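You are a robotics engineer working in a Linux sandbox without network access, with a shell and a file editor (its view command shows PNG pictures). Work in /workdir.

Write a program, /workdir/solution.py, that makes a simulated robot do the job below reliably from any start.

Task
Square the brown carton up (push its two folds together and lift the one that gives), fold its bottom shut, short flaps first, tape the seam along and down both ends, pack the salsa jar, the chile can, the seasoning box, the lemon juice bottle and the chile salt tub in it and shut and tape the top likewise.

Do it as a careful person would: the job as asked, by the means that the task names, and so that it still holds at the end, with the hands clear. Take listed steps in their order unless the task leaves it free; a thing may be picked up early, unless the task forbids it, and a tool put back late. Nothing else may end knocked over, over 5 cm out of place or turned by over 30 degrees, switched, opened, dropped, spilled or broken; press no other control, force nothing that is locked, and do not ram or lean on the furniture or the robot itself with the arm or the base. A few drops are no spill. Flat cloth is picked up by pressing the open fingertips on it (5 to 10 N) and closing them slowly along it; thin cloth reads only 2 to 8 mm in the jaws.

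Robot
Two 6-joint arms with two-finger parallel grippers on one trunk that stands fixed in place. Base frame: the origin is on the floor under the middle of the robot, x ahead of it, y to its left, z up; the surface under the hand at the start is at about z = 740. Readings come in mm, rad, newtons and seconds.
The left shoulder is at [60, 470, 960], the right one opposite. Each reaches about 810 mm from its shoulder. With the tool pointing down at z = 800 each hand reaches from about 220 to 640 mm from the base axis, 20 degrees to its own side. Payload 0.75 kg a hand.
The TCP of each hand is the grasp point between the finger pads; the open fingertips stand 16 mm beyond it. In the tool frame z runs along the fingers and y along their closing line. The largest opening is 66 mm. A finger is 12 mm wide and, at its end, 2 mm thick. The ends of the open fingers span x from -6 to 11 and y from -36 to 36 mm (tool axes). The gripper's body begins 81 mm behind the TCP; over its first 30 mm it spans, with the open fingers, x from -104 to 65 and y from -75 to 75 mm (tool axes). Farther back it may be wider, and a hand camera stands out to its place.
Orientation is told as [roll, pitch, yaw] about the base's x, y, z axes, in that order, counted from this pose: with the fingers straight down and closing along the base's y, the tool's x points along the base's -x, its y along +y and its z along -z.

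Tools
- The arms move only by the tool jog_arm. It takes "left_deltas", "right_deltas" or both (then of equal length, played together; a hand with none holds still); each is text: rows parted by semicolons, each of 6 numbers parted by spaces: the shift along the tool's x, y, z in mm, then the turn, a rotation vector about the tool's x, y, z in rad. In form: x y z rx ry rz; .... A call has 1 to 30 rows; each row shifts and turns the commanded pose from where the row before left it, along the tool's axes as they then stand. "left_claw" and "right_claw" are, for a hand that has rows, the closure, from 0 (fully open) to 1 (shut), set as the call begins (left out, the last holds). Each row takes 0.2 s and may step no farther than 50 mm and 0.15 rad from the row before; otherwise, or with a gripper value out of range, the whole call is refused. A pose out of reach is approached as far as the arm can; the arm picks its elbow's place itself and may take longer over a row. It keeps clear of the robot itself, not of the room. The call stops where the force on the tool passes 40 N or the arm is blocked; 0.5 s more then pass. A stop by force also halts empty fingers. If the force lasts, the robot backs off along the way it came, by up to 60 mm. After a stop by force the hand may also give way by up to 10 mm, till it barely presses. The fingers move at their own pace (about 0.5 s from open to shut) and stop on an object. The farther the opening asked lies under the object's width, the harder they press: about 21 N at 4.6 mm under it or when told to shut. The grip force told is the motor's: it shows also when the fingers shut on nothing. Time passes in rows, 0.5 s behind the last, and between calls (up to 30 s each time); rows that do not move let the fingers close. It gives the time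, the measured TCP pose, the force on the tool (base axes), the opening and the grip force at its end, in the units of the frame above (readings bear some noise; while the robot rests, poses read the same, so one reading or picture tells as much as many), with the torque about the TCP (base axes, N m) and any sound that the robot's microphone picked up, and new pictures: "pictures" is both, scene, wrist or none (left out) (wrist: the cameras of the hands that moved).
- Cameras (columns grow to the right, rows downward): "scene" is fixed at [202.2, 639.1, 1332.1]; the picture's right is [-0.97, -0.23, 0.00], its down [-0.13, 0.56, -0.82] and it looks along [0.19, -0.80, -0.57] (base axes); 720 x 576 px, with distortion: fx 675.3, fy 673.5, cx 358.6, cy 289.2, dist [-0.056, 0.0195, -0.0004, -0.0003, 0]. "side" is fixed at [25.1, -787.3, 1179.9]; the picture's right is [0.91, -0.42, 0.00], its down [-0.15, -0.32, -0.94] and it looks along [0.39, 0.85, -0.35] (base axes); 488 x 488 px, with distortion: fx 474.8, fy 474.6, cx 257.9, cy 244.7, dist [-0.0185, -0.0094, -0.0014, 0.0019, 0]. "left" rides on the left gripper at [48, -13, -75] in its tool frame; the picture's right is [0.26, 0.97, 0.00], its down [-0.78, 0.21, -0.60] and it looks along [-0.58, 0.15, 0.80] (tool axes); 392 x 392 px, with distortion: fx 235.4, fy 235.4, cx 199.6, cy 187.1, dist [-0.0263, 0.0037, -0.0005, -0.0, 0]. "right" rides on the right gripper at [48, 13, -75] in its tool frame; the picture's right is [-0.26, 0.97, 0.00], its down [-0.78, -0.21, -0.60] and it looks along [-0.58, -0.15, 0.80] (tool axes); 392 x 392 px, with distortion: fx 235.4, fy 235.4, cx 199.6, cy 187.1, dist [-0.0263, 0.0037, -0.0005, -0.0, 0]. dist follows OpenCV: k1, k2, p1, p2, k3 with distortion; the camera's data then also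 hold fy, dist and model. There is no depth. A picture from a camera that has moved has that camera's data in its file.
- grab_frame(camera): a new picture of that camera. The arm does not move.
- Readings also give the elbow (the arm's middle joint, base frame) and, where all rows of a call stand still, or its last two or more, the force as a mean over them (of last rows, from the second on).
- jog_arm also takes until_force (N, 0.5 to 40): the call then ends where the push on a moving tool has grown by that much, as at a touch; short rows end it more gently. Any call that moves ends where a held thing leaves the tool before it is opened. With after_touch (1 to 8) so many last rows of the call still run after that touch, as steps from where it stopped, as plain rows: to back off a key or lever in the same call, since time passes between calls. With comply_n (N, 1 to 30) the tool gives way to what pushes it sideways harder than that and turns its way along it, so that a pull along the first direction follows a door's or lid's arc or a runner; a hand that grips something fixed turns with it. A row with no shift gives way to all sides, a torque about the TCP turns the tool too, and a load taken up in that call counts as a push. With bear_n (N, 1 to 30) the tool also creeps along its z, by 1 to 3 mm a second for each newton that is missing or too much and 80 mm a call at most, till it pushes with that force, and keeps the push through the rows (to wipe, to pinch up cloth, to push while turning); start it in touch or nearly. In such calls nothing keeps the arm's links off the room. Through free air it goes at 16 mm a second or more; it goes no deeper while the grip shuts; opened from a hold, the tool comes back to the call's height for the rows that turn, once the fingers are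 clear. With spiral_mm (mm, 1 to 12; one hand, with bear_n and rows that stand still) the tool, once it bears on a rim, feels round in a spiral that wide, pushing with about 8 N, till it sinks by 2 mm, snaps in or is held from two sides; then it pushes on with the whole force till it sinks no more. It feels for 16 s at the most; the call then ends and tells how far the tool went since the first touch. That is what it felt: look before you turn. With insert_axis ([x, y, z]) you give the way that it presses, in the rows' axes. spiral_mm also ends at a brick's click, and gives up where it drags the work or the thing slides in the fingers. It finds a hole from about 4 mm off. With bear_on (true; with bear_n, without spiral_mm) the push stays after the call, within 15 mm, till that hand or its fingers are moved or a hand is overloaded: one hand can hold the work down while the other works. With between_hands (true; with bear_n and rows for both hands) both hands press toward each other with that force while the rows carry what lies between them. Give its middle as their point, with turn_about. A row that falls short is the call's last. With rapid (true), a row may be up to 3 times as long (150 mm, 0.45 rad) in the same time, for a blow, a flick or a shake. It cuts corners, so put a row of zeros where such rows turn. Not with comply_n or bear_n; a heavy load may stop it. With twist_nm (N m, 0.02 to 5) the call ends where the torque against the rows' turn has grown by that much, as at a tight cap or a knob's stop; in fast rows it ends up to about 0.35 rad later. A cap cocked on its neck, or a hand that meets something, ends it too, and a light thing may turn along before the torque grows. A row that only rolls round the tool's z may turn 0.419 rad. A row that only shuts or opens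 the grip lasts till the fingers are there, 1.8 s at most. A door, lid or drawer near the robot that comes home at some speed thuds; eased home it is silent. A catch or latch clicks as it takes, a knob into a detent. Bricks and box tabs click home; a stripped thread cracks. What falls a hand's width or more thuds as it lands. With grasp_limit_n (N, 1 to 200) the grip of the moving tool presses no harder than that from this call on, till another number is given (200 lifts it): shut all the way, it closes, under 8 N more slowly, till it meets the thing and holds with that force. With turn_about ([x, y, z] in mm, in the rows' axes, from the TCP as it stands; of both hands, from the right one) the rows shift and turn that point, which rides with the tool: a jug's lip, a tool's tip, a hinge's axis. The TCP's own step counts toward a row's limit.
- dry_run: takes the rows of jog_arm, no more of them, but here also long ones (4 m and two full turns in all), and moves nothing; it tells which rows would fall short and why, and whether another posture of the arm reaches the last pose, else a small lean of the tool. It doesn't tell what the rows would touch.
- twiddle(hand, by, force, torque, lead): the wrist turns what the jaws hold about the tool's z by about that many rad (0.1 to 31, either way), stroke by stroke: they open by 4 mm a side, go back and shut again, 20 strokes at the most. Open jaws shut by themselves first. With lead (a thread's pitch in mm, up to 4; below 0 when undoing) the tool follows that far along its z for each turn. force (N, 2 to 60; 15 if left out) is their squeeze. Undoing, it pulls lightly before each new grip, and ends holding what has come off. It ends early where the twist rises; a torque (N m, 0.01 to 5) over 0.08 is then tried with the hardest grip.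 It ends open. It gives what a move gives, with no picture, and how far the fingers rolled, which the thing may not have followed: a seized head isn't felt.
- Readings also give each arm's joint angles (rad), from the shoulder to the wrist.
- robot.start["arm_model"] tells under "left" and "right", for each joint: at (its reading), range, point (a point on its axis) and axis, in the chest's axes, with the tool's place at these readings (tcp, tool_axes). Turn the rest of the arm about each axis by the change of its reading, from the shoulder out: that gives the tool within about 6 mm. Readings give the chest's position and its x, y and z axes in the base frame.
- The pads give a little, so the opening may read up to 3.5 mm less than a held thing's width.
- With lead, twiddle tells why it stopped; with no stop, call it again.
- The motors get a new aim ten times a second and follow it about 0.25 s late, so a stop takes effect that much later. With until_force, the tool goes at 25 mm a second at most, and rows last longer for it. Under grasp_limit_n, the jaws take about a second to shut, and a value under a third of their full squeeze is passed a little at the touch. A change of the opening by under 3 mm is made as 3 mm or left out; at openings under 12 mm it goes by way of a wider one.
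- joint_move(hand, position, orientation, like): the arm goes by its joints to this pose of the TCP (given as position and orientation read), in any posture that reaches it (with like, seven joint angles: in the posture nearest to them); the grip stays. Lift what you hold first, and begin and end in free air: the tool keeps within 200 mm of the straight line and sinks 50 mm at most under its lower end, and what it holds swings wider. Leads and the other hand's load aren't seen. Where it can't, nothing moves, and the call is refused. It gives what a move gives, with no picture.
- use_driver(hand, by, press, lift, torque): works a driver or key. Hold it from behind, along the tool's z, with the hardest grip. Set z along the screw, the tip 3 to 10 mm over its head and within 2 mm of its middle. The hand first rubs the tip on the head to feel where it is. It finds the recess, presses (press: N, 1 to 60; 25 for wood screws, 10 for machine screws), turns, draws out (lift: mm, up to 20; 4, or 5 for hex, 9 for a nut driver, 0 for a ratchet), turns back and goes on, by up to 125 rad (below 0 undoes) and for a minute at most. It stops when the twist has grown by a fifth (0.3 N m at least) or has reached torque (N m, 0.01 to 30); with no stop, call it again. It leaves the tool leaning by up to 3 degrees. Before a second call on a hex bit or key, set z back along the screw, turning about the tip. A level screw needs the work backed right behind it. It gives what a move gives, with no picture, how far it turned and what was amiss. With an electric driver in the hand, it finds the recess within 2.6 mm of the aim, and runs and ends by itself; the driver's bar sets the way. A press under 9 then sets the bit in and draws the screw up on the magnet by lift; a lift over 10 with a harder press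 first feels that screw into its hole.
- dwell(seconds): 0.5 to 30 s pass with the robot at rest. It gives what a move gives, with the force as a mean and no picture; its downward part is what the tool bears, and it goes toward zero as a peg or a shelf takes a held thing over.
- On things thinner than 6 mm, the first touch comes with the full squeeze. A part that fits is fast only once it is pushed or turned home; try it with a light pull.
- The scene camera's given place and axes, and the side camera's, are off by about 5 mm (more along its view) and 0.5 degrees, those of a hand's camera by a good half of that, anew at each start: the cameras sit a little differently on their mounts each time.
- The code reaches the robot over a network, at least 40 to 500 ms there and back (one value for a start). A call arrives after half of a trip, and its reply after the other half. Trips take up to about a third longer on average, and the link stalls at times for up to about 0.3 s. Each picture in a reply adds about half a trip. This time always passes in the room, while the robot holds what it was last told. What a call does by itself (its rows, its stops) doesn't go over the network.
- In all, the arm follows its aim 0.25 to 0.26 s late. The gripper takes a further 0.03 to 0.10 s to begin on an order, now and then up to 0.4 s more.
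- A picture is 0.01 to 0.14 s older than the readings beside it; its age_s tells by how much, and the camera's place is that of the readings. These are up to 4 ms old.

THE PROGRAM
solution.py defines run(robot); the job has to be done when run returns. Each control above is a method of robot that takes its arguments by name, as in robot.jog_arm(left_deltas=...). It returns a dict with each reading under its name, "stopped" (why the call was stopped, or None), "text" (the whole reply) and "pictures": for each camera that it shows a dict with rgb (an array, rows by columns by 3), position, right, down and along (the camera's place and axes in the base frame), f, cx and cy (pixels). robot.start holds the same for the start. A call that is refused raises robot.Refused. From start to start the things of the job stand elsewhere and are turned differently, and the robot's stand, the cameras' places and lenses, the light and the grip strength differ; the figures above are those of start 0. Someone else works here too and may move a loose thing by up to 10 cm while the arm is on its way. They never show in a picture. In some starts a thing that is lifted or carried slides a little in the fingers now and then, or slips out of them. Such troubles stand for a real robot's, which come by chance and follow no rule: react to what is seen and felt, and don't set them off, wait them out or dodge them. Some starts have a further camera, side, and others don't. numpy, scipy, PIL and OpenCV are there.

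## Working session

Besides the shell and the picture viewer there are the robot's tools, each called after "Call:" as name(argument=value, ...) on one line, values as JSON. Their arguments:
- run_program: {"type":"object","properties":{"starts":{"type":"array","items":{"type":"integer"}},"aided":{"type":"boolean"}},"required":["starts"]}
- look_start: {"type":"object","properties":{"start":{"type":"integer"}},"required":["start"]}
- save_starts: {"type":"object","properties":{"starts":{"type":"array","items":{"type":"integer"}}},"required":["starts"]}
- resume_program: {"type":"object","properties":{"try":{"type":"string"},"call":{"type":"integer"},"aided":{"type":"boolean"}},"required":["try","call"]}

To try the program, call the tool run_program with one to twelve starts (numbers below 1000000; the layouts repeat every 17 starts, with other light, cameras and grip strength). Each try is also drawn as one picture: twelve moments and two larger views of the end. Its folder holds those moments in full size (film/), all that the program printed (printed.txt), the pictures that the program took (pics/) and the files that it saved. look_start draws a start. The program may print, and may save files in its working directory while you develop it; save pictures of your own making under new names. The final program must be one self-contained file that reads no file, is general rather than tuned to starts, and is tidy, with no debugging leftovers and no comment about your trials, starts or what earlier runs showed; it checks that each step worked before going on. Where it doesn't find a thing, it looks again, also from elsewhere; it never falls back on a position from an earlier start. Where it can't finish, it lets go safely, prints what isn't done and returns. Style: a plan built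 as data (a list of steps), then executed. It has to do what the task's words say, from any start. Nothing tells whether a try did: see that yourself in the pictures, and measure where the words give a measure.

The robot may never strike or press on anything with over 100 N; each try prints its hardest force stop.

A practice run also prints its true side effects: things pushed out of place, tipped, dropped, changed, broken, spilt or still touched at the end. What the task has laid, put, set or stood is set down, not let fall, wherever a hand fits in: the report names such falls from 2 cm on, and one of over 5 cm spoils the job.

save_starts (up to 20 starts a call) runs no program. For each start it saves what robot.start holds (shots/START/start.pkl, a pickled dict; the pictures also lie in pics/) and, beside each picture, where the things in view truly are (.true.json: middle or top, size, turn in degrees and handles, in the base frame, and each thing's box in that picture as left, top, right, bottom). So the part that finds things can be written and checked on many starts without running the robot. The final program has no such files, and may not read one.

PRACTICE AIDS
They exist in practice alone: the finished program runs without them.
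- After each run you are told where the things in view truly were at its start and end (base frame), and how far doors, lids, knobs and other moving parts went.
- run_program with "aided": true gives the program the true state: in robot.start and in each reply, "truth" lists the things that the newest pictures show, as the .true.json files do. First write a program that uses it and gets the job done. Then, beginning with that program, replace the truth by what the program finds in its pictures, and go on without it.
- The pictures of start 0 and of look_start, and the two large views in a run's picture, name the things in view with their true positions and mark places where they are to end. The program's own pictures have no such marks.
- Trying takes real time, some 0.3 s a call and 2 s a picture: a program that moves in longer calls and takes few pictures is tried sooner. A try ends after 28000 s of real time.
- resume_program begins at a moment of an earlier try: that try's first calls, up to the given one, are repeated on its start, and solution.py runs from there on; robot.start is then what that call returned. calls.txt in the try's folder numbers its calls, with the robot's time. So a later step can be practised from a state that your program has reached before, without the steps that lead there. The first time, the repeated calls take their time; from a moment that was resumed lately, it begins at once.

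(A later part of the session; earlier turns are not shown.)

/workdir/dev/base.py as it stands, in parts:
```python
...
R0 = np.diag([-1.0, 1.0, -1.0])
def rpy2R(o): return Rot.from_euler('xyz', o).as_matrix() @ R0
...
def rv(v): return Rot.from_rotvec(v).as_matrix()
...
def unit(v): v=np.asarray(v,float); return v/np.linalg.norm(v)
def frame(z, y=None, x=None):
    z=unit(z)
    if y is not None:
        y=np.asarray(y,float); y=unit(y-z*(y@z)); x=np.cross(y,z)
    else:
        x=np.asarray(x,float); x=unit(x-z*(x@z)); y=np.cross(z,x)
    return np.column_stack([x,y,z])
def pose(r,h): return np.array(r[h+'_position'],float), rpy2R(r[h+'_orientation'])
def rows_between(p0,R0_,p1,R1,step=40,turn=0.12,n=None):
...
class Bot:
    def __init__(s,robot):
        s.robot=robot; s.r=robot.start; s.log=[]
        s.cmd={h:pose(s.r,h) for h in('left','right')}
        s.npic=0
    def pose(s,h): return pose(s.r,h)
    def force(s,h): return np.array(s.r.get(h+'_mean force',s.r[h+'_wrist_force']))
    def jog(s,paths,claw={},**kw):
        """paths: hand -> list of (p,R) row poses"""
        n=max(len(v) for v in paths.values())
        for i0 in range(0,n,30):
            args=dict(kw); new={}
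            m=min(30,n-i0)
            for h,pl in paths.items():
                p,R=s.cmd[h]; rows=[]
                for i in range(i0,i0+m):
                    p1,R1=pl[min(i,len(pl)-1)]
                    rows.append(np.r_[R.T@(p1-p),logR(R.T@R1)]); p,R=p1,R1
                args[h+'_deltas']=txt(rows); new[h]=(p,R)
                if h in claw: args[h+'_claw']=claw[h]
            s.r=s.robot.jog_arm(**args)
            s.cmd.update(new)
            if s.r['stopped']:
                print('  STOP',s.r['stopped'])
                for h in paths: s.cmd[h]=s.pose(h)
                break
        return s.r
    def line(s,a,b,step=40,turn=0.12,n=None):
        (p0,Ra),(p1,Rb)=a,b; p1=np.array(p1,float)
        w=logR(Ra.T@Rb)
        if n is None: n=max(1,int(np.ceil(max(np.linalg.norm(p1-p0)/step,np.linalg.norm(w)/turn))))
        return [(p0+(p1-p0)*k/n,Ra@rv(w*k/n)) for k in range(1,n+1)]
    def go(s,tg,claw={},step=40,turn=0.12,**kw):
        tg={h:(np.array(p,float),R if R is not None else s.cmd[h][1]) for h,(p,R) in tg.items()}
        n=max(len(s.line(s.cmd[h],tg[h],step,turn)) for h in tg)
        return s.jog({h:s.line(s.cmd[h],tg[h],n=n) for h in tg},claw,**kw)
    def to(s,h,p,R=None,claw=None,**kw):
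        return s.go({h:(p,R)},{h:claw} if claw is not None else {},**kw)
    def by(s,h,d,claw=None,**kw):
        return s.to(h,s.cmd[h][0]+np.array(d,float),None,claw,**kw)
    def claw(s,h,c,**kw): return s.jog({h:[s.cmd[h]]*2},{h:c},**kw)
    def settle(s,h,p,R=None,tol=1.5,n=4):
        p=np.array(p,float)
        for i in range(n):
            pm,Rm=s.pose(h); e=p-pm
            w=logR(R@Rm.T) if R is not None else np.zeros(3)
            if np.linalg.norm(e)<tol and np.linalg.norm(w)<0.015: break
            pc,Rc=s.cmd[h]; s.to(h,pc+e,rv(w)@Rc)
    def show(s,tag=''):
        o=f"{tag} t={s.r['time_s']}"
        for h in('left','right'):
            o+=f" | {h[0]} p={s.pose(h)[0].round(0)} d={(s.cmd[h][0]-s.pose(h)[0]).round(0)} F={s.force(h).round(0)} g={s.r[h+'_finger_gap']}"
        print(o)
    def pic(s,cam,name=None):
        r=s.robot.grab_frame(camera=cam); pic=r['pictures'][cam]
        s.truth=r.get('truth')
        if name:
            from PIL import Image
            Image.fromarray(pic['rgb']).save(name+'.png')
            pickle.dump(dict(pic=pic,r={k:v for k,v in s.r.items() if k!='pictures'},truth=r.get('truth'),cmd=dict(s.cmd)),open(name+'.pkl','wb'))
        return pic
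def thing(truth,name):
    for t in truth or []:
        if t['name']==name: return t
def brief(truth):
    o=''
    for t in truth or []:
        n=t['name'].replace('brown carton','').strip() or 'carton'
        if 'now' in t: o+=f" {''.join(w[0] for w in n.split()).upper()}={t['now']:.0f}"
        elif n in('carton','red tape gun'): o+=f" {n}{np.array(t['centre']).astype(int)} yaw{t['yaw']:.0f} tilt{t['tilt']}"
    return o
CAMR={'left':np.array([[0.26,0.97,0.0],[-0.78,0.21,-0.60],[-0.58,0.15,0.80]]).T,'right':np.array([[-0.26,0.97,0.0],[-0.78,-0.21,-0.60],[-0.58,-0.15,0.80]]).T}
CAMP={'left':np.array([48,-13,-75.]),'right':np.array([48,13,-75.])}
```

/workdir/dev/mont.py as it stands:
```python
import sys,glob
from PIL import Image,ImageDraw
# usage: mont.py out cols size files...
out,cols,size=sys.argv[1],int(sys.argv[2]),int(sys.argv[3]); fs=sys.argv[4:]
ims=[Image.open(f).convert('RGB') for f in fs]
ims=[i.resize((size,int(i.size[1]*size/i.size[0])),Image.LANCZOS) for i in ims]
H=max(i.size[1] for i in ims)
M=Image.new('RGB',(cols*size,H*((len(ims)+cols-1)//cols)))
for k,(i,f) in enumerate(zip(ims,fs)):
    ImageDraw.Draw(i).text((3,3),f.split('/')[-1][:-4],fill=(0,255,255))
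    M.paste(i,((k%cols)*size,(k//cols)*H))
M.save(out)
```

Call:
run_program(starts=[5], aided=true)

```text
start 5: the program ran to its end; ended at 25 s after 19 calls; force stops 0; side effects: none; picture: runs/003_start5/film.png
truly, at the start (base frame, mm): brown carton middle [305.0, -73.0, 742.0], turned -90.0 degrees; salsa jar middle [340.0, 204.0, 778.0], turned 38.0 degrees; brown carton inside top [258.0, -73.0, 813.0], turned -90.0 degrees; chile can middle [457.0, 158.0, 770.0], turned -110.0 degrees; seasoning box middle [502.0, -45.0, 779.0], turned 95.0 degrees; lemon juice bottle middle [493.0, -131.0, 782.0], turned -16.0 degrees; chile salt tub middle [487.0, -211.0, 781.0], turned -97.0 degrees; brown carton back top flap middle [394.0, -213.0, 751.0], turned to 0.0 degrees (shut 90.0, open 0.0); brown carton back wall middle [305.0, -212.0, 751.0], turned to 178.0 degrees (shut 90.0, open 0.0); brown carton front top flap middle [394.0, -73.0, 742.0], turned to 0.0 degrees (shut 90.0, open 0.0); brown carton left top flap middle [390.0, -38.0, 748.0], turned to 0.0 degrees (shut 90.0, open 0.0); brown carton left wall middle [305.0, -37.0, 748.0], turned to 2.0 degrees (shut 90.0, open 0.0); brown carton back bottom flap middle [216.0, -212.0, 751.0], turned to 0.0 degrees (shut 90.0, open 0.0); red tape gun middle [356.0, -383.0, 769.0], turned 5.0 degrees; brown carton front bottom flap middle [216.0, -72.0, 742.0], turned to 0.0 degrees (shut 90.0, open 0.0); brown carton left bottom flap middle [220.0, -37.0, 748.0], turned to 0.0 degrees (shut 90.0, open 0.0)
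truly, at the end (base frame, mm): brown carton middle [305.0, -73.0, 742.0], turned -90.0 degrees; salsa jar middle [340.0, 204.0, 778.0], turned 38.0 degrees; brown carton inside top [258.0, -73.0, 813.0], turned -90.0 degrees; chile can middle [457.0, 158.0, 770.0], turned -110.0 degrees; seasoning box middle [502.0, -45.0, 779.0], turned 95.0 degrees; lemon juice bottle middle [493.0, -131.0, 782.0], turned -16.0 degrees; chile salt tub middle [487.0, -211.0, 781.0], turned -97.0 degrees; brown carton back wall middle [305.0, -212.0, 751.0], turned to 178.0 degrees (shut 90.0, open 0.0); brown carton back bottom flap middle [216.0, -212.0, 751.0], turned to 0.0 degrees (shut 90.0, open 0.0); brown carton back top flap middle [394.0, -213.0, 751.0], turned to 0.0 degrees (shut 90.0, open 0.0); brown carton left wall middle [305.0, -37.0, 748.0], turned to 2.0 degrees (shut 90.0, open 0.0); brown carton front bottom flap middle [216.0, -72.0, 742.0], turned to 0.0 degrees (shut 90.0, open 0.0); brown carton front top flap middle [394.0, -73.0, 742.0], turned to 0.0 degrees (shut 90.0, open 0.0); brown carton left bottom flap middle [220.0, -37.0, 748.0], turned to 0.0 degrees (shut 90.0, open 0.0); brown carton left top flap middle [390.0, -38.0, 748.0], turned to 0.0 degrees (shut 90.0, open 0.0); red tape gun middle [356.0, -383.0, 769.0], turned 5.0 degrees
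truly, parts that move: brown carton back top flap turns from 90 (shut) to 0 (open) degrees: 0 at the start, 0 to 0 on the way, 0 at the end; brown carton back wall turns from 90 (shut) to 0 (open) degrees: 178 at the start, 178 to 178 on the way, 178 at the end; brown carton front top flap turns from 90 (shut) to 0 (open) degrees: 0 at the start, 0 to 0 on the way, 0 at the end; brown carton left top flap turns from 90 (shut) to 0 (open) degrees: 0 at the start, 0 to 0 on the way, 0 at the end; brown carton left wall turns from 90 (shut) to 0 (open) degrees: 2 at the start, 2 to 2 on the way, 2 at the end; brown carton back bottom flap turns from 90 (shut) to 0 (open) degrees: 0 at the start, 0 to 0 on the way, 0 at the end; brown carton front bottom flap turns from 90 (shut) to 0 (open) degrees: 0 at the start, 0 to 0 on the way, 0 at the end; brown carton left bottom flap turns from 90 (shut) to 0 (open) degrees: 0 at the start, 0 to 0 on the way, 0 at the end
0 t=1.8 | l p=[ 330.  124. 1034.] d=[-0. -0. -0.] F=[-2.  2. -2.] g=65.9 | r p=[ 400. -380.  898.] d=[-0. -3.  2.] F=[10.  2. -2.] g=65.9
1 t=3.4 | l p=[ 330.  124. 1034.] d=[-0. -0. -0.] F=[-3.  3. -2.] g=65.9 | r p=[ 468. -380.  831.] d=[ 2. -3. -1.] F=[-10.  -2.   1.] g=65.9
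2 t=5.0 | l p=[ 330.  124. 1034.] d=[-0. -0. -0.] F=[-1.  2. -2.] g=65.9 | r p=[ 499. -379.  830.] d=[ 1. -4. -0.] F=[-17.  -3.   3.] g=65.9
3 t=7.2 | l p=[ 330.  124. 1035.] d=[-0.  0. -0.] F=[-2.  2. -2.] g=65.9 | r p=[ 301. -381.  847.] d=[-1. -2.  3.] F=[ 8.  2. -4.] g=65.9
4 t=10.3 | l p=[ 330.  124. 1035.] d=[-0.  0. -0.] F=[-1.  2. -2.] g=65.9 | r p=[ 466. -398.  830.] d=[ 4. -2.  0.] F=[-9. -1.  3.] g=65.9
5 t=15.4 | l p=[ 330.  124. 1035.] d=[-0.  0. -0.] F=[ 0.  1. -1.] g=65.9 | r p=[ 469. -359.  831.] d=[ 1. -1. -1.] F=[-2. -1.  2.] g=65.9
6 t=17.7 | l p=[ 330.  124. 1035.] d=[-0.  0. -0.] F=[-1.  1.  0.] g=65.9 | r p=[ 500. -339.  832.] d=[ 0. -1. -2.] F=[-10.  -3.   1.] g=65.9
7 t=22.0 | l p=[ 330.  124. 1035.] d=[ 0.  0. -0.] F=[-0.  1. -0.] g=65.9 | r p=[ 381. -382.  944.] d=[-1. -1.  6.] F=[ 8.  1. -4.] g=65.9
8 t=24.4 | l p=[ 330.  124. 1035.] d=[ 0.  0. -0.] F=[-1. -0. -0.] g=65.9 | r p=[ 298. -151. 1001.] d=[ 2.  1. -1.] F=[-10. -10.  -3.] g=65.9
```

```bash
cd /workdir/runs/003_start5 && python3 /workdir/dev/mont.py /workdir/pics/a.png 3 600 g?.png
```

```text
(no output)
```

View /workdir/pics/a.png

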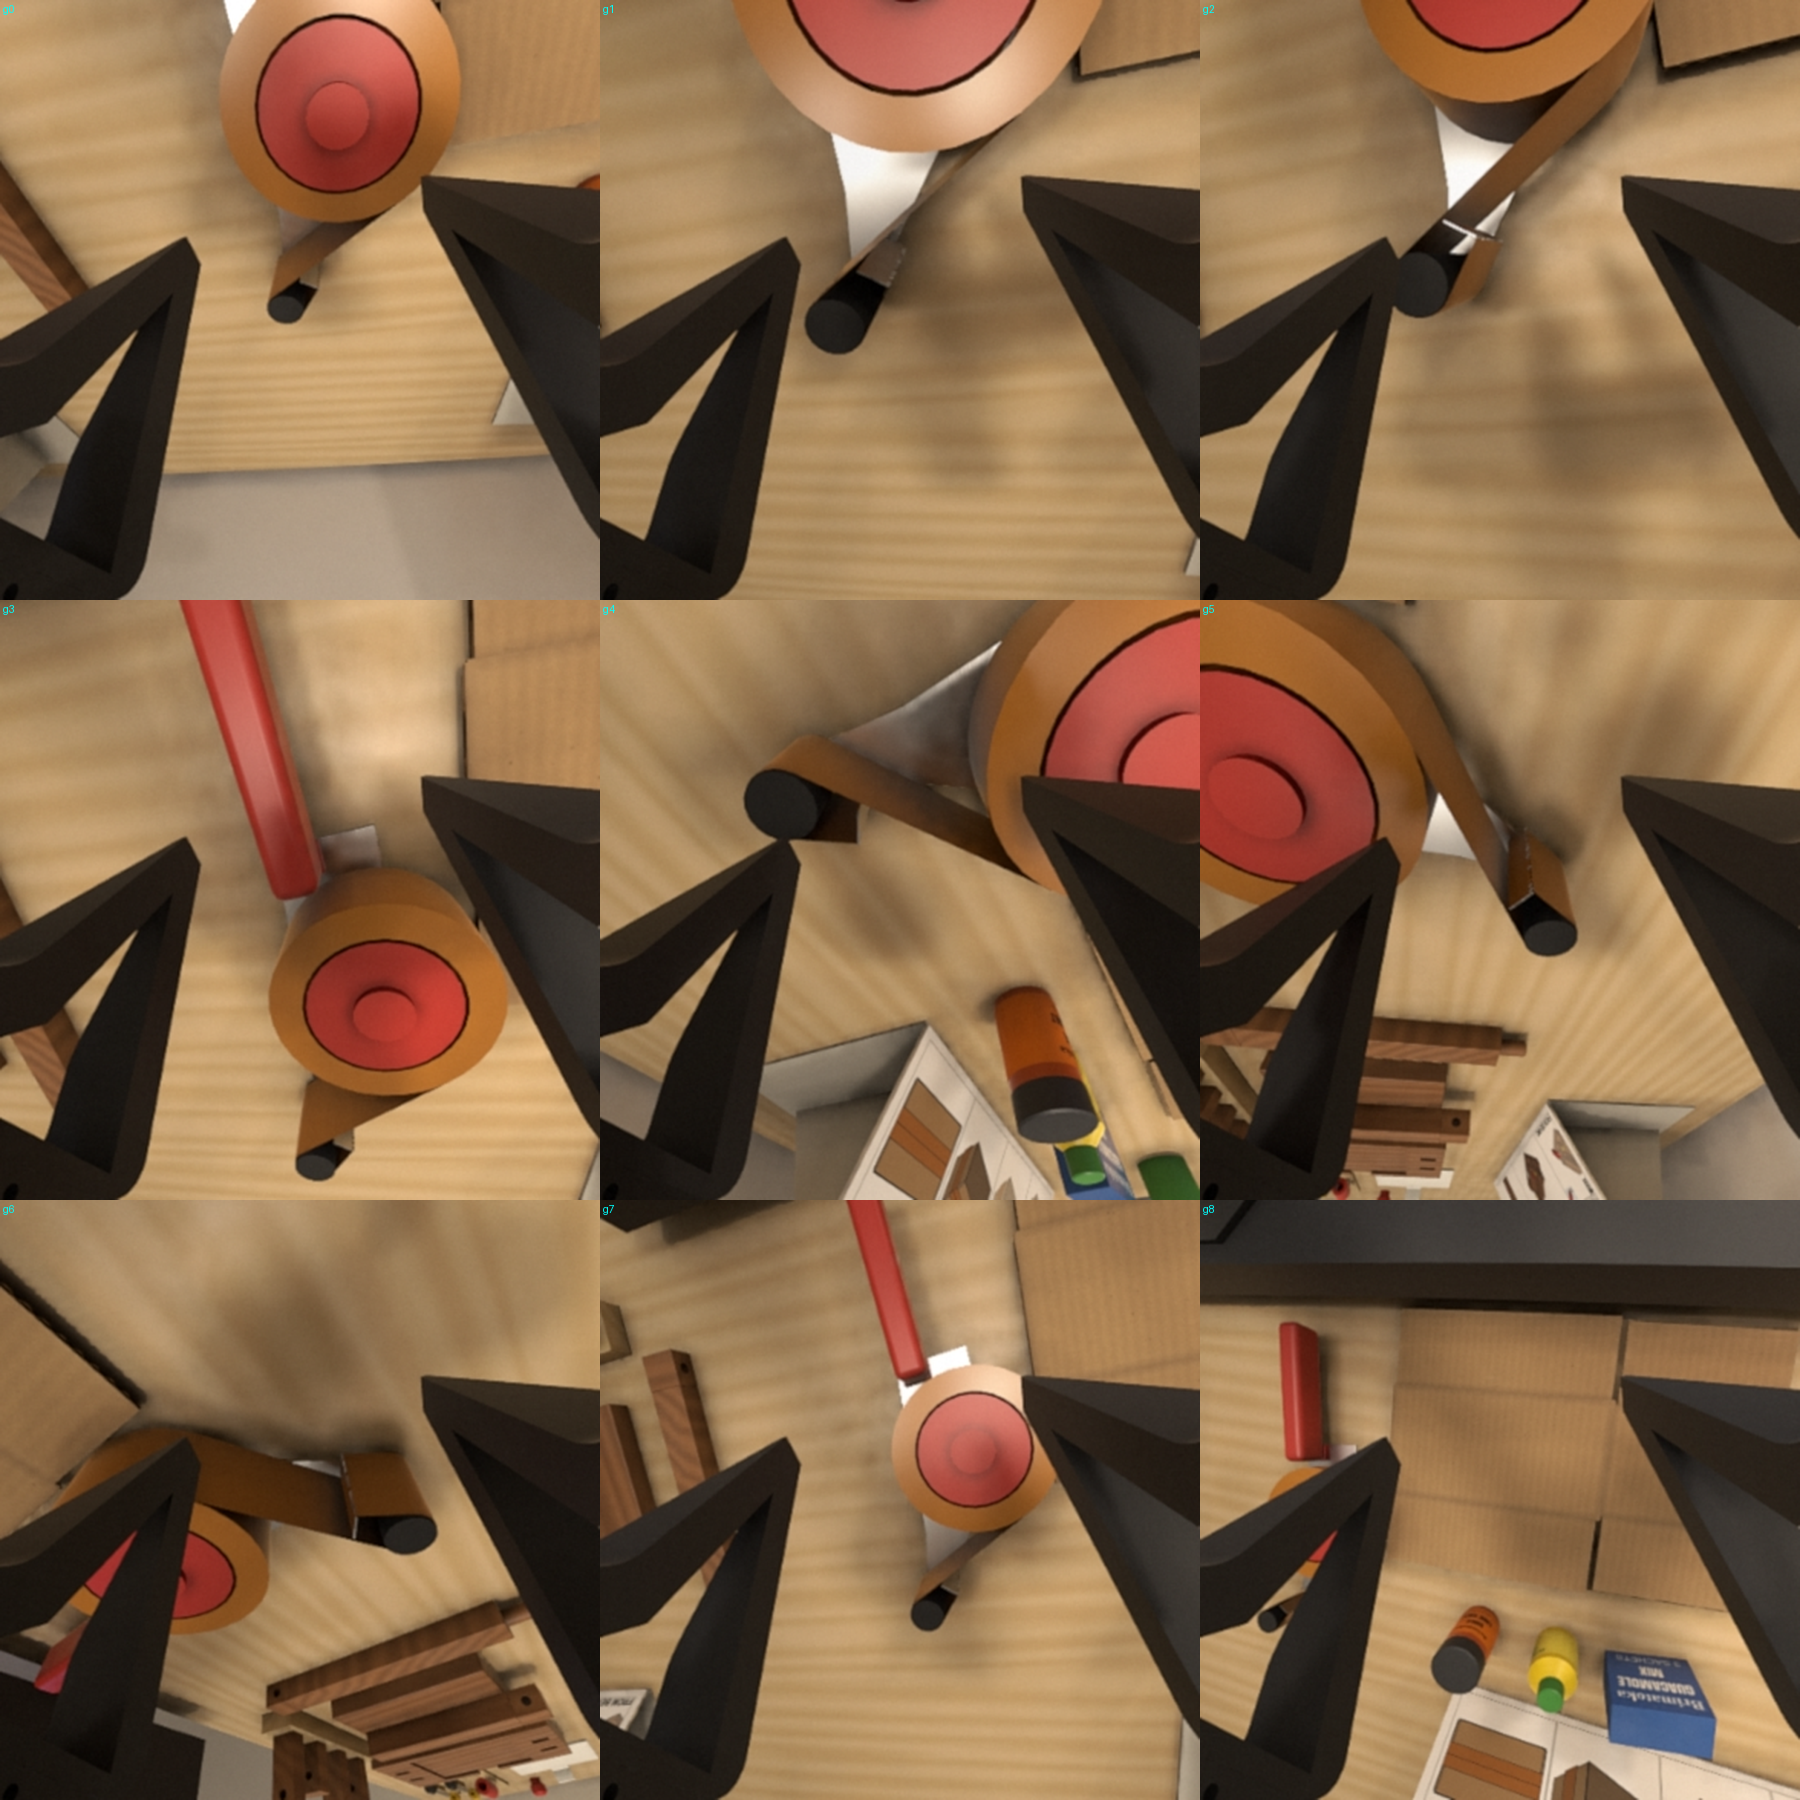

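```bash
cd /workdir && cat > dev/cam.py <<'EOF'
import numpy as np, cv2, pickle, json
from PIL import Image
from scipy.spatial.transform import Rotation as Rot
class Cam:
    def __init__(s,pic):
        s.rgb=pic.get('rgb'); s.p=np.array(pic['position'],float)
        M=np.column_stack([pic['right'],pic['down'],pic['along']]); u,_,vt=np.linalg.svd(M); s.R=u@vt
        s.K=np.array([[pic['f'],0,pic['cx']],[0,pic.get('fy',pic['f']),pic['cy']],[0,0,1.]])
        s.d=np.array(pic.get('dist',np.zeros(5)),float)
    def proj(s,P):
        P=np.asarray(P,float); Q=(P-s.p)@s.R
        z=np.maximum(Q[...,2],1e-3); x=Q[...,0]/z; y=Q[...,1]/z
        r2=np.minimum(x*x+y*y,3.0); k1,k2,p1,p2,k3=s.d
        g=1+k1*r2+k2*r2*r2+k3*r2**3
        xd=x*g+2*p1*x*y+p2*(r2+2*x*x); yd=y*g+p1*(r2+2*y*y)+2*p2*x*y
        return np.stack([s.K[0,0]*xd+s.K[0,2],s.K[1,1]*yd+s.K[1,2]],-1)
    def ray(s,uv):
        uv=np.asarray(uv,float); n=cv2.undistortPoints(uv.reshape(-1,1,2),s.K,s.d).reshape(uv.shape)
        d=np.concatenate([n,np.ones(n.shape[:-1]+(1,))],-1)@s.R.T
        return d/np.linalg.norm(d,axis=-1,keepdims=True)
    def atz(s,uv,z):
        d=s.ray(uv); return s.p+d*((z-s.p[2])/d[...,2])[...,None]
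    def ortho(s,x0,x1,y0,y1,z,res=1.0):
        """rows: x descending; columns: y descending (view from above, robot at bottom)"""
        X,Y=np.meshgrid(np.arange(x1,x0,-res),np.arange(y1,y0,-res),indexing='ij')
        uv=s.proj(np.stack([X,Y,np.full_like(X,z)],-1)).astype(np.float32)
        return cv2.remap(s.rgb,uv[...,0],uv[...,1],cv2.INTER_CUBIC)
def loadpkl(f):
    d=pickle.load(open(f,'rb')); return Cam(d['pic']),d
def loadpng(f):
    j=json.load(open(f[:-4]+'.json')); j['rgb']=np.array(Image.open(f).convert('RGB')); return Cam(j)
def grid(img,x0,x1,y0,y1,res,stepmm=20):
    img=img.copy()
    for x in range(int(np.ceil(x0/stepmm))*stepmm,int(x1),stepmm):
        r=int(round((x1-x)/res)); ov=img.copy(); cv2.line(ov,(0,r),(img.shape[1],r),(0,255,255),1); img=cv2.addWeighted(ov,.3,img,.7,0); cv2.putText(img,str(x),(0,r),0,.35,(0,0,255))
    for y in range(int(np.ceil(y0/stepmm))*stepmm,int(y1),stepmm):
        c=int(round((y1-y)/res)); ov=img.copy(); cv2.line(ov,(c,0),(c,img.shape[0]),(0,255,255),1); img=cv2.addWeighted(ov,.3,img,.7,0); cv2.putText(img,str(y),(c,10),0,.35,(0,0,255))
    return img
EOF
cat > /tmp/a.py <<'EOF'
import sys; sys.path.insert(0,'/workdir/dev')
from cam import *
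o=[]
for f in ['g7','g1']:
    c,d=loadpkl(f'/workdir/runs/003_start5/{f}.pkl')
    a=(190,530,-460,-300); o.append(grid(c.ortho(*a,793,0.4),*a,0.4))
c=loadpng('/workdir/shots/6/pics/000_scene.png')
a=(190,530,-460,-300);a=(190,530,-410,-250); o.append(grid(c.ortho(*a,793,0.4),*a,0.4))
c=loadpng('/workdir/shots/7/pics/000_scene.png')
a=(190,530,-360,-200); o.append(grid(c.ortho(*a,793,0.4),*a,0.4))
Image.fromarray(np.hstack(o)).save('/workdir/pics/a.png')
EOF
python3 /tmp/a.py
```

```text
(no output)
```

View /workdir/pics/a.png

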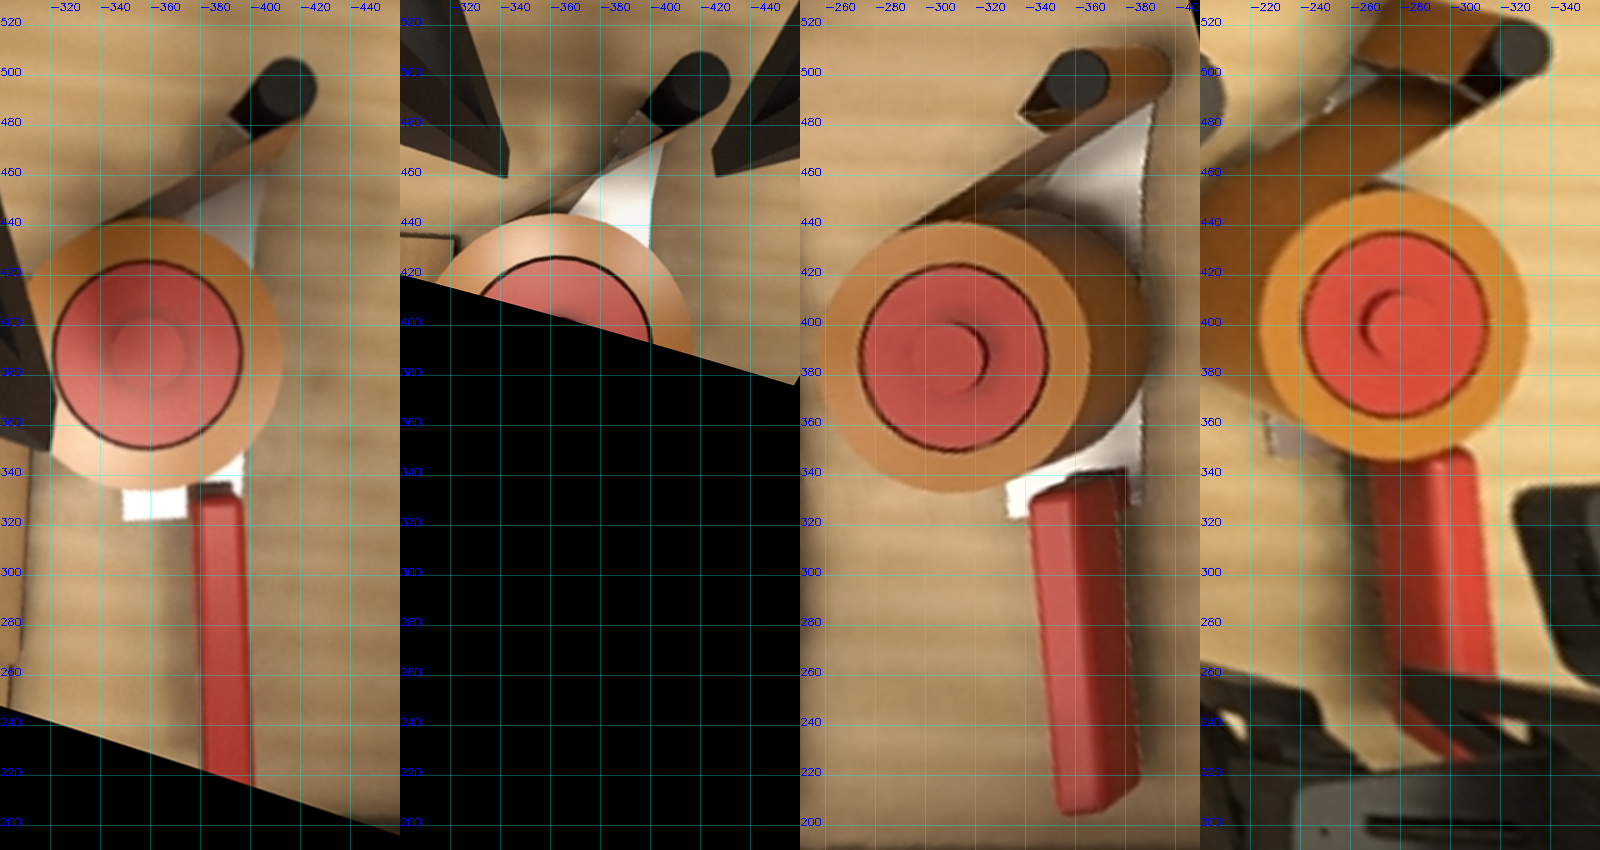

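```bash
cd /workdir
python3 - <<'EOF'
import json,os
for s in range(17):
    o=f'{s}'
    for c in ('scene','side'):
        f=f'/workdir/shots/{s}/pics/000_{c}.json'
        if os.path.exists(f):
            j=json.load(open(f)); o+=f" {c} {j['position']} f={j['f']}"
    import pickle; st=pickle.load(open(f'/workdir/shots/{s}/start.pkl','rb'))
    print(o, st['left_position'], st['right_position'], st['chest position'], st['arm_model']['left']['point'][1])
EOF
cat > solution.py <<'EOF'
import sys; sys.path.insert(0,'/workdir/dev')
from base import *
def run(robot):
    b=Bot(robot); h='right'
    g=thing(robot.start['truth'],'red tape gun'); yaw=np.radians(g['yaw'])
    Rg=rv([0,0,yaw]); c=np.array(g['centre'])
    p=c+Rg@np.array([-50,-17,-9.]); R=rpy2R((0,0,yaw))
    b.to('left',(300,300,1000),rpy2R((0,0.0,-1.2)))
    b.to(h,p+[0,0,100],R); b.settle(h,p+[0,0,100],R); b.pic(h,'a0')
    b.to(h,p,R,step=20); b.settle(h,p,R); b.show(); b.pic(h,'a1')
    b.claw(h,1.0); b.show(); print(b.r['right_gripper_force']); b.pic(h,'a2'); b.pic('scene','s0'); print(thing(b.truth,'red tape gun'))
    b.by(h,(0,0,150),step=15); b.show(); b.pic(h,'a3'); b.pic('scene','s1'); print(thing(b.truth,'red tape gun')); print(b.r['text'])
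    R2=rv([0,np.radians(60),0])@rv([np.pi/2,0,0])@R0
    b.to(h,(330,-100,1020),R2,turn=0.08); b.show(); b.pic(h,'a4'); b.pic('scene','s2'); print(thing(b.truth,'red tape gun')); print(b.r['text'])
EOF
```

```text
0 scene [202.2, 639.1, 1332.1] f=675.3 side [25.1, -787.3, 1179.9] f=474.8 [329.8, 125.2, 1035.0] [359.1, -212.4, 997.9] [0.1, 0.0, 959.9] [60.0, 470.0, 0.0]
1 scene [251.9, -977.4, 1703.9] f=725.8 side [364.1, -894.4, 1111.1] f=488.9 [336.7, 104.0, 976.1] [363.6, -203.7, 1027.9] [-0.1, 0.1, 960.0] [60.0, 470.0, 0.0]
2 scene [-96.1, 429.7, 1519.7] f=685.7 side [-233.5, -510.0, 1146.0] f=481.9 [318.8, 269.9, 1096.0] [345.1, -66.4, 975.7] [0.1, 0.0, 959.9] [60.0, 470.0, 0.0]
3 scene [92.3, 924.6, 1672.7] f=725.8 side [201.3, -680.8, 1187.3] f=466.7 [294.1, 197.5, 1099.1] [279.3, -70.7, 1054.1] [0.1, -0.1, 960.1] [60.0, 470.0, 0.0]
4 scene [176.3, -718.9, 1371.9] f=711.0 side [88.1, 683.6, 1174.5] f=503.1 [345.3, 68.4, 975.1] [377.8, -175.6, 1004.9] [0.1, 0.0, 960.0] [60.0, 470.0, 0.0]
5 scene [126.7, 645.8, 1335.2] f=725.8 side [714.3, 943.9, 1394.1] f=672.8 [330.2, 123.8, 1034.3] [377.8, -174.7, 976.5] [-0.0, -0.0, 960.0] [60.0, 470.0, 0.0]
6 scene [543.0, -842.4, 1684.2] f=725.8 side [28.7, 761.9, 1269.3] f=562.4 [299.8, 188.2, 1101.4] [340.1, -92.1, 1021.9] [-0.1, -0.1, 960.1] [60.0, 470.0, 0.0]
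7 scene [687.5, 414.6, 1571.4] f=642.5 side [55.3, 800.4, 1240.0] f=541.4 [338.0, 245.5, 1069.1] [342.9, -75.3, 975.2] [0.1, 0.1, 959.8] [60.0, 470.0, 0.0]
8 scene [168.4, -746.8, 1439.9] f=706.5 side [168.0, 691.6, 1095.3] f=455.3 [284.3, 47.6, 1041.5] [303.6, -180.2, 1067.5] [-0.0, 0.0, 960.2] [60.0, 470.0, 0.0]
9 scene [92.6, 694.8, 1307.2] f=725.8 side [174.2, -651.6, 1245.6] f=471.3 [361.5, 271.6, 1009.2] [282.0, -59.2, 1067.3] [-0.0, 0.1, 959.9] [60.0, 470.0, 0.0]
10 scene [-101.3, -457.4, 1510.0] f=575.2 side [188.7, 834.3, 1138.7] f=492.9 [351.9, 224.5, 1009.1] [332.9, -114.4, 996.6] [0.0, -0.1, 960.1] [60.0, 470.0, 0.0]
11 scene [691.2, -494.6, 1509.9] f=619.3 side [154.5, -831.2, 1120.2] f=503.8 [357.4, 215.5, 1018.4] [335.6, -105.6, 1029.2] [-0.1, 0.0, 960.0] [60.0, 470.0, 0.0]
12 scene [-337.3, 538.5, 1805.2] f=725.8 side [640.0, -704.9, 1151.5] f=591.8 [356.3, 217.7, 1007.2] [347.1, -63.1, 1031.5] [-0.1, -0.1, 960.0] [60.0, 470.0, 0.0]
13 scene [-152.4, -849.2, 1919.6] f=725.8 side [474.0, 1186.4, 1121.5] f=638.0 [347.4, 396.6, 1040.0] [395.2, -609.0, 1043.4] [0.1, -0.0, 960.0] [60.0, 470.0, 0.0]
14 scene [204.6, -600.4, 1543.9] f=605.5 side [166.7, 845.3, 1185.5] f=580.2 [353.0, 223.7, 1067.9] [341.4, -85.8, 1031.9] [0.0, 0.1, 960.0] [60.0, 470.0, 0.0]
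15 scene [61.4, 915.1, 1573.1] f=725.8 side [-2.7, -1050.6, 1247.8] f=535.1 [302.1, 184.3, 1103.3] [352.6, -682.6, 1007.5] [-0.1, 0.1, 960.0] [60.0, 470.0, 0.0]
16 scene [161.7, -576.7, 1556.7] f=633.1 side [139.9, 803.9, 1075.4] f=612.0 [322.4, 143.9, 1027.1] [266.1, -111.5, 1081.9] [0.2, -0.0, 960.2] [60.0, 470.0, 0.0]
```

Call:
run_program(starts=[7], aided=true)

```text
start 7: the program ran to its end; ended at 24 s after 16 calls; force stops 0; side effects: kit gun is still touched; picture: runs/004_start7/film.png
truly, at the start (base frame, mm): brown carton middle [315.0, 75.0, 742.0], turned -90.0 degrees; salsa jar middle [417.0, 287.0, 778.0], turned 28.0 degrees; brown carton inside top [268.0, 75.0, 813.0], turned -90.0 degrees; chile can middle [499.0, 32.0, 770.0], turned 83.0 degrees; seasoning box middle [526.0, 219.0, 779.0], turned 67.0 degrees; lemon juice bottle middle [474.0, -83.0, 782.0], turned -48.0 degrees; chile salt tub middle [490.0, -160.0, 781.0], turned -90.0 degrees; brown carton back wall middle [315.0, -65.0, 751.0], turned to 178.0 degrees (shut 90.0, open 0.0); brown carton back top flap middle [404.0, -65.0, 751.0], turned to 0.0 degrees (shut 90.0, open 0.0); brown carton back bottom flap middle [226.0, -65.0, 751.0], turned to 0.0 degrees (shut 90.0, open 0.0); red tape gun middle [356.0, -283.0, 769.0], turned 5.0 degrees; brown carton front top flap middle [404.0, 75.0, 742.0], turned to 0.0 degrees (shut 90.0, open 0.0); brown carton left wall middle [315.0, 110.0, 748.0], turned to 2.0 degrees (shut 90.0, open 0.0); brown carton left top flap middle [400.0, 110.0, 748.0], turned to 0.0 degrees (shut 90.0, open 0.0); brown carton front bottom flap middle [226.0, 75.0, 742.0], turned to 0.0 degrees (shut 90.0, open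 0.0); brown carton left bottom flap middle [230.0, 110.0, 748.0], turned to 0.0 degrees (shut 90.0, open 0.0)
truly, at the end (base frame, mm): brown carton middle [315.0, 75.0, 742.0], turned -90.0 degrees; salsa jar middle [417.0, 287.0, 778.0], turned 28.0 degrees; brown carton inside top [268.0, 75.0, 813.0], turned -90.0 degrees; chile can middle [499.0, 32.0, 770.0], turned 83.0 degrees; seasoning box middle [526.0, 219.0, 779.0], turned 67.0 degrees; lemon juice bottle middle [474.0, -83.0, 782.0], turned -48.0 degrees; chile salt tub middle [490.0, -160.0, 781.0], turned -90.0 degrees; red tape gun middle [358.0, -75.0, 988.0], turned 61.0 degrees; brown carton back wall middle [315.0, -65.0, 751.0], turned to 178.0 degrees (shut 90.0, open 0.0); brown carton back top flap middle [404.0, -65.0, 751.0], turned to 0.0 degrees (shut 90.0, open 0.0); brown carton back bottom flap middle [226.0, -65.0, 751.0], turned to 0.0 degrees (shut 90.0, open 0.0); brown carton left wall middle [315.0, 110.0, 748.0], turned to 2.0 degrees (shut 90.0, open 0.0); brown carton left bottom flap middle [230.0, 110.0, 748.0], turned to 0.0 degrees (shut 90.0, open 0.0); brown carton left top flap middle [400.0, 110.0, 748.0], turned to 0.0 degrees (shut 90.0, open 0.0); brown carton front top flap middle [404.0, 75.0, 742.0], turned to 0.0 degrees (shut 90.0, open 0.0); brown carton front bottom flap middle [226.0, 75.0, 742.0], turned to 0.0 degrees (shut 90.0, open 0.0)
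truly, parts that move: brown carton back wall turns from 90 (shut) to 0 (open) degrees: 178 at the start, 178 to 178 on the way, 178 at the end; brown carton back top flap turns from 90 (shut) to 0 (open) degrees: 0 at the start, 0 to 0 on the way, 0 at the end; brown carton back bottom flap turns from 90 (shut) to 0 (open) degrees: 0 at the start, 0 to 0 on the way, 0 at the end; brown carton front top flap turns from 90 (shut) to 0 (open) degrees: 0 at the start, 0 to 0 on the way, 0 at the end; brown carton left wall turns from 90 (shut) to 0 (open) degrees: 2 at the start, 2 to 2 on the way, 2 at the end; brown carton left top flap turns from 90 (shut) to 0 (open) degrees: 0 at the start, 0 to 0 on the way, 0 at the end; brown carton front bottom flap turns from 90 (shut) to 0 (open) degrees: 0 at the start, 0 to 0 on the way, 0 at the end; brown carton left bottom flap turns from 90 (shut) to 0 (open) degrees: 0 at the start, 0 to 0 on the way, 0 at the end
 l p=[300. 298. 998.] d=[-0.  2.  2.] F=[ 6. -4.  1.] g=65.9 | r p=[ 306. -304.  758.] d=[-3. -3. -4.] F=[-2. -2.  4.] g=20.9
32.2
{'name': 'red tape gun', 'centre': [356.0, -287.0, 769.0], 'size': [307.0, 125.0, 58.0], 'yaw': 7.0, 'tilt': 0, 'foot_top_z': [740.0, 798.0], 'handles': [[265.0, -316.0, 769.0]]}
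 t=16.1 | l p=[300. 299. 998.] d=[-0.  1.  2.] F=[ 4. -3.  1.] g=65.9 | r p=[ 297. -309.  895.] d=[6. 2. 9.] F=[  2.   1. -12.] g=20.9
{'name': 'red tape gun', 'centre': [351.0, -299.0, 875.0], 'size': [307.0, 125.0, 58.0], 'yaw': 1.0, 'tilt': 36, 'foot_top_z': [758.0, 992.0], 'handles': [[276.0, -318.0, 931.0]]}
time_s: 16.1
left_position: [300.1, 298.8, 997.6]
left_orientation: [-0.007, 0.002, -1.198]
left_wrist_force: [3.7, -3.2, 0.7]
left_ft_torque: [0.1, 0.06, -0.03]
left_finger_gap: 65.9
left_gripper_force: 0.1
left_joint angles: [0.616, -0.183, 0.0, 1.984, 0.003, 1.347, -0.583]
left_elbow: [63.1, 468.1, 1266.0]
right_position: [297.0, -309.3, 895.4]
right_orientation: [-0.018, 0.037, 0.094]
right_wrist_force: [2.5, 0.9, -12.1]
right_ft_torque: [0.03, 0.06, 0.08]
right_finger_gap: 20.9
right_gripper_force: 31.9
right_joint angles: [0.593, -0.045, 0.0, 2.21, 0.003, 1.019, 0.496]
right_elbow: [98.0, -444.1, 1261.8]
right joints allow a turn about the tool's z of: [2.443, -3.491]
chest position: [0.1, 0.1, 959.8]
chest axes: [[1.0, 0.0, 0.0], [0.0, 1.0, 0.0], [0.0, 0.0, 1.0]]
 t=23.2 | l p=[300. 299. 998.] d=[0. 1. 2.] F=[ 3. -2. -0.] g=65.9 | r p=[ 329. -101. 1020.] d=[ 1.  1. -0.] F=[2. 0. 2.] g=20.9
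{'name': 'red tape gun', 'centre': [358.0, -75.0, 988.0], 'size': [307.0, 125.0, 58.0], 'yaw': 61.0, 'tilt': 121, 'foot_top_z': [832.0, 1144.0], 'handles': [[312.0, -130.0, 1050.0]]}
time_s: 23.2
left_position: [299.9, 299.0, 997.7]
left_orientation: [-0.007, 0.002, -1.198]
left_wrist_force: [2.7, -2.3, -0.3]
left_ft_torque: [0.08, 0.03, 0.0]
left_finger_gap: 65.9
left_gripper_force: 0.0
left_joint angles: [0.616, -0.185, 0.0, 1.984, 0.005, 1.346, -0.583]
left_elbow: [63.1, 468.1, 1266.0]
right_position: [329.1, -100.9, 1020.1]
right_orientation: [1.552, 1.065, -0.016]
right_wrist_force: [1.5, 0.2, 1.6]
right_ft_torque: [-0.44, 0.19, 0.02]
right_finger_gap: 20.9
right_gripper_force: 32.4
right_joint angles: [0.562, 0.192, 0.0, 2.208, 1.998, 1.197, 0.155]
right_elbow: [157.9, -408.0, 1243.0]
right joints allow a turn about the tool's z of: [2.793, -3.142]
chest position: [0.1, 0.1, 959.8]
chest axes: [[1.0, 0.0, 0.0], [0.0, 1.0, 0.0], [0.0, 0.0, 1.0]]
```

```bash
cd /workdir/runs/004_start7 && python3 /workdir/dev/mont.py /workdir/pics/a.png 3 480 a1.png a3.png a4.png s0.png s1.png s2.png
```

```text
(no output)
```

View /workdir/pics/a.png

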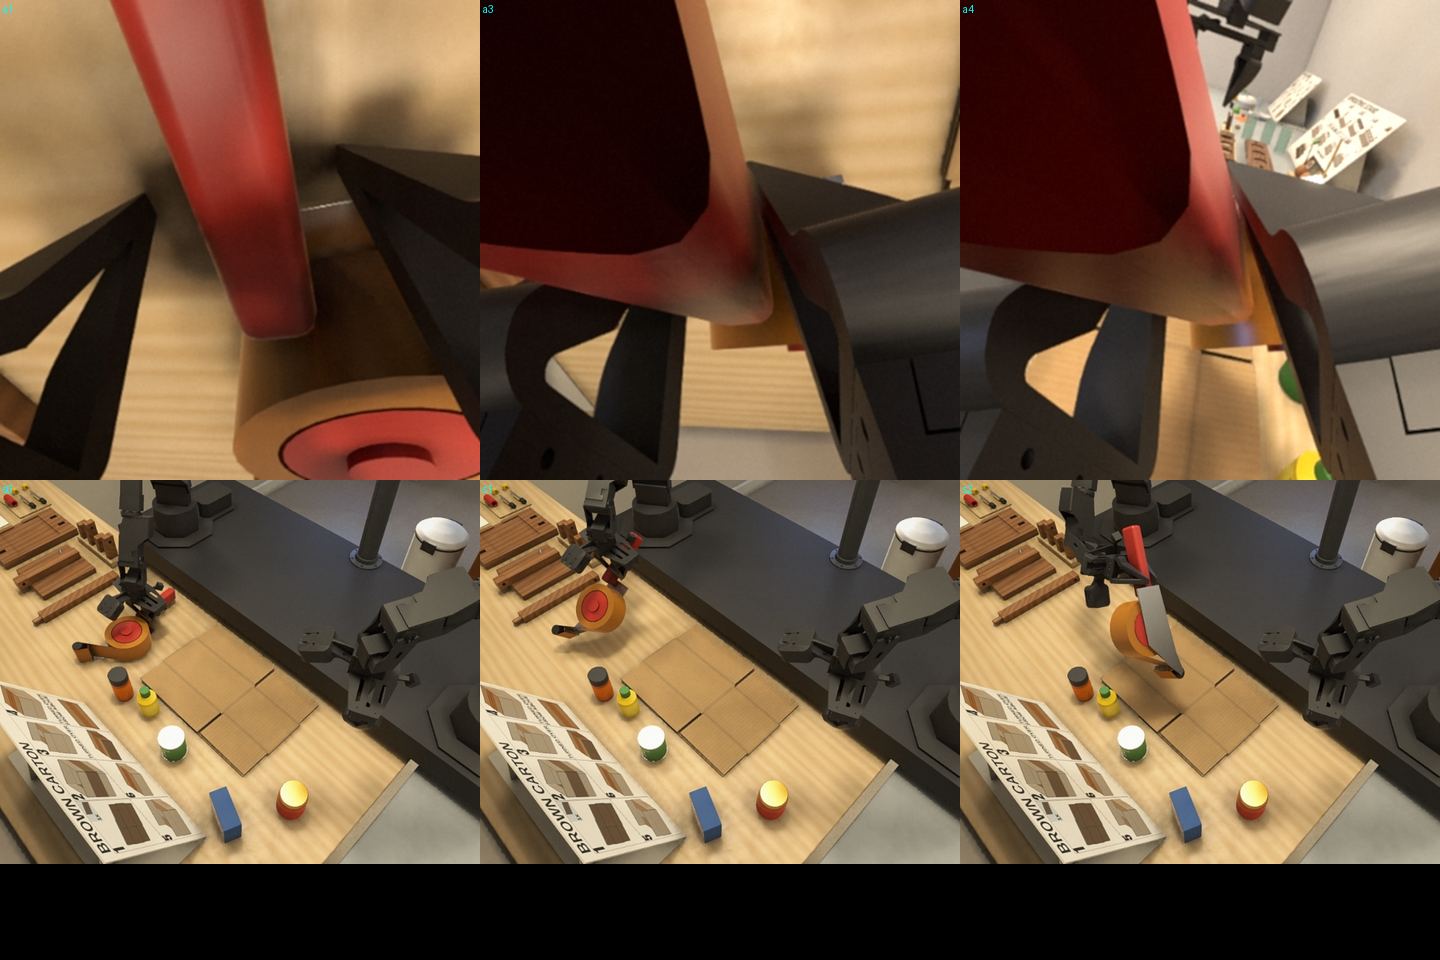

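```bash
cd /workdir && python3 - <<'EOF'
s=open('dev/base.py').read()
s=s.replace("""        s.npic=0
""","""        s.npic=0; s.mem={}; s.hist={}; s.truth=s.r.get('truth')
        if s.r.get('time_s',0)>0:
            import glob
            key=(s.r['time_s'],tuple(s.r['right_position']),tuple(s.r['left_position']))
            for f in sorted(glob.glob('/workdir/runs/*/hist.pkl'))[::-1]:
                try: H=pickle.load(open(f,'rb'))
                except Exception: continue
                if key in H: s.cmd,s.mem=pickle.loads(H[key]); print('restored from',f); break
            else: print('no saved state')
    def save(s):
        key=(s.r['time_s'],tuple(s.r['right_position']),tuple(s.r['left_position']))
        s.hist[key]=pickle.dumps((s.cmd,s.mem)); pickle.dump(s.hist,open('hist.pkl','wb'))
""")
s=s.replace("""                for h in paths: s.cmd[h]=s.pose(h)
                break
""","""                for h in paths: s.cmd[h]=s.pose(h)
                s.save(); break
            s.save()
""")
s+='''
def gun_pose(truth):
    from scipy.optimize import least_squares
    g=thing(truth,'red tape gun'); c=np.array(g['centre']); d=np.array(g['handles'][0])-c
    hg=np.array([-93.8,-16.9,0]); best=None
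    def f(w):
        R=rv(w); x=R[:,0]; hx=np.hypot(x[0],x[1])
        dy=(np.degrees(np.arctan2(x[1],x[0]))-g['yaw']+180)%360-180
        return np.r_[R@hg-d, 2*(np.degrees(np.arccos(np.clip(R[2,2],-1,1)))-g['tilt']), dy*hx*(hx>0.3)]
    rng=np.random.default_rng(0); sols=[]
    for k in range(12):
        r=least_squares(f,Rot.random(random_state=rng).as_rotvec()); sols.append((r.cost,rv(r.x)))
    sols.sort(key=lambda a:a[0])
    return c,sols
ROLLER=np.array([141.5,-50.5,0])
def gun_in_tool(b,h='right',prior=None):
    c,sols=gun_pose(b.truth); p,R=b.pose(h)
    good=[S for cost,S in sols if cost<sols[0][0]+4]
    Rg=max(good,key=lambda S:(R.T@S)[1,1] if prior is None else np.trace(prior.T@R.T@S))
    return R.T@(c+Rg@ROLLER-p), R.T@Rg
def gunR(n_deg,travel):
    """gun rotation: plane vertical, travel dir horizontal; n = direction of 'down' in gun frame"""
    t=unit(travel); d=np.array([0,0,-1.]); n=np.radians(n_deg)
    x=d*np.cos(n)+t*np.sin(n); y=d*np.sin(n)-t*np.cos(n)
    return np.column_stack([x,y,np.cross(x,y)])
def tool_for(G,roller,Rg):
    R=Rg@G[1].T; return np.array(roller,float)-R@G[0],R
def look(h,target,campos,up=(0,0,1)):
    """tool pose so the hand camera at campos looks at target; picture 'up' (tool +x side) roughly along up"""
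    z=unit(np.array(target,float)-campos); d=-np.array(up,float); d=unit(d-z*(d@z)); Rc=np.column_stack([np.cross(d,z),d,z])
    u,_,vt=np.linalg.svd(CAMR[h]); R=Rc@(u@vt).T
    return np.array(campos,float)-R@CAMP[h],R
'''
open('dev/base.py','w').write(s)
EOF
cat > solution.py <<'EOF'
import sys; sys.path.insert(0,'/workdir/dev')
from base import *
def run(robot):
    b=Bot(robot); h='right'
    b.pic('scene'); G=gun_in_tool(b); print(G)
    Rg=gunR(-25,(-1,0,0))
    b.go({h:tool_for(G,(400,-20,800),Rg),'left':((330,150,840),frame((0,-0.9,-0.5),x=(0,0,1)))},turn=0.08); b.show()
    b.pic('scene'); G=gun_in_tool(b); print(G)
    b.to(h,*tool_for(G,(400,-20,785),Rg)); b.pic('scene'); G=gun_in_tool(b); print(G)
    b.pic('left','l0'); b.mem['G']=G
    for k in range(8):
        b.by(h,(0,0,-5)); b.pic('scene'); c,s=gun_pose(b.truth); p,R=b.pose(h); G2=gun_in_tool(b); b.show(str((p+R@G2[0]).round(0)))
    b.pic('left','l1')
    for k in range(6):
        b.by(h,(-25,0,0),step=5); b.pic('scene'); p,R=b.pose(h); G2=gun_in_tool(b); b.show(str((p+R@G2[0]).round(0))+brief(b.truth)[:40]); b.pic('left',f'l{k+2}')
    b.by(h,(0,0,60),step=5); b.show(); b.pic('left','l8'); b.pic('scene','s1')
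EOF
cat runs/004_start7/calls.txt | tail -4
```

```text
13 17.1 s grab_frame
14 23.2 s jog_arm
15 23.6 s grab_frame
16 24.2 s grab_frame
```

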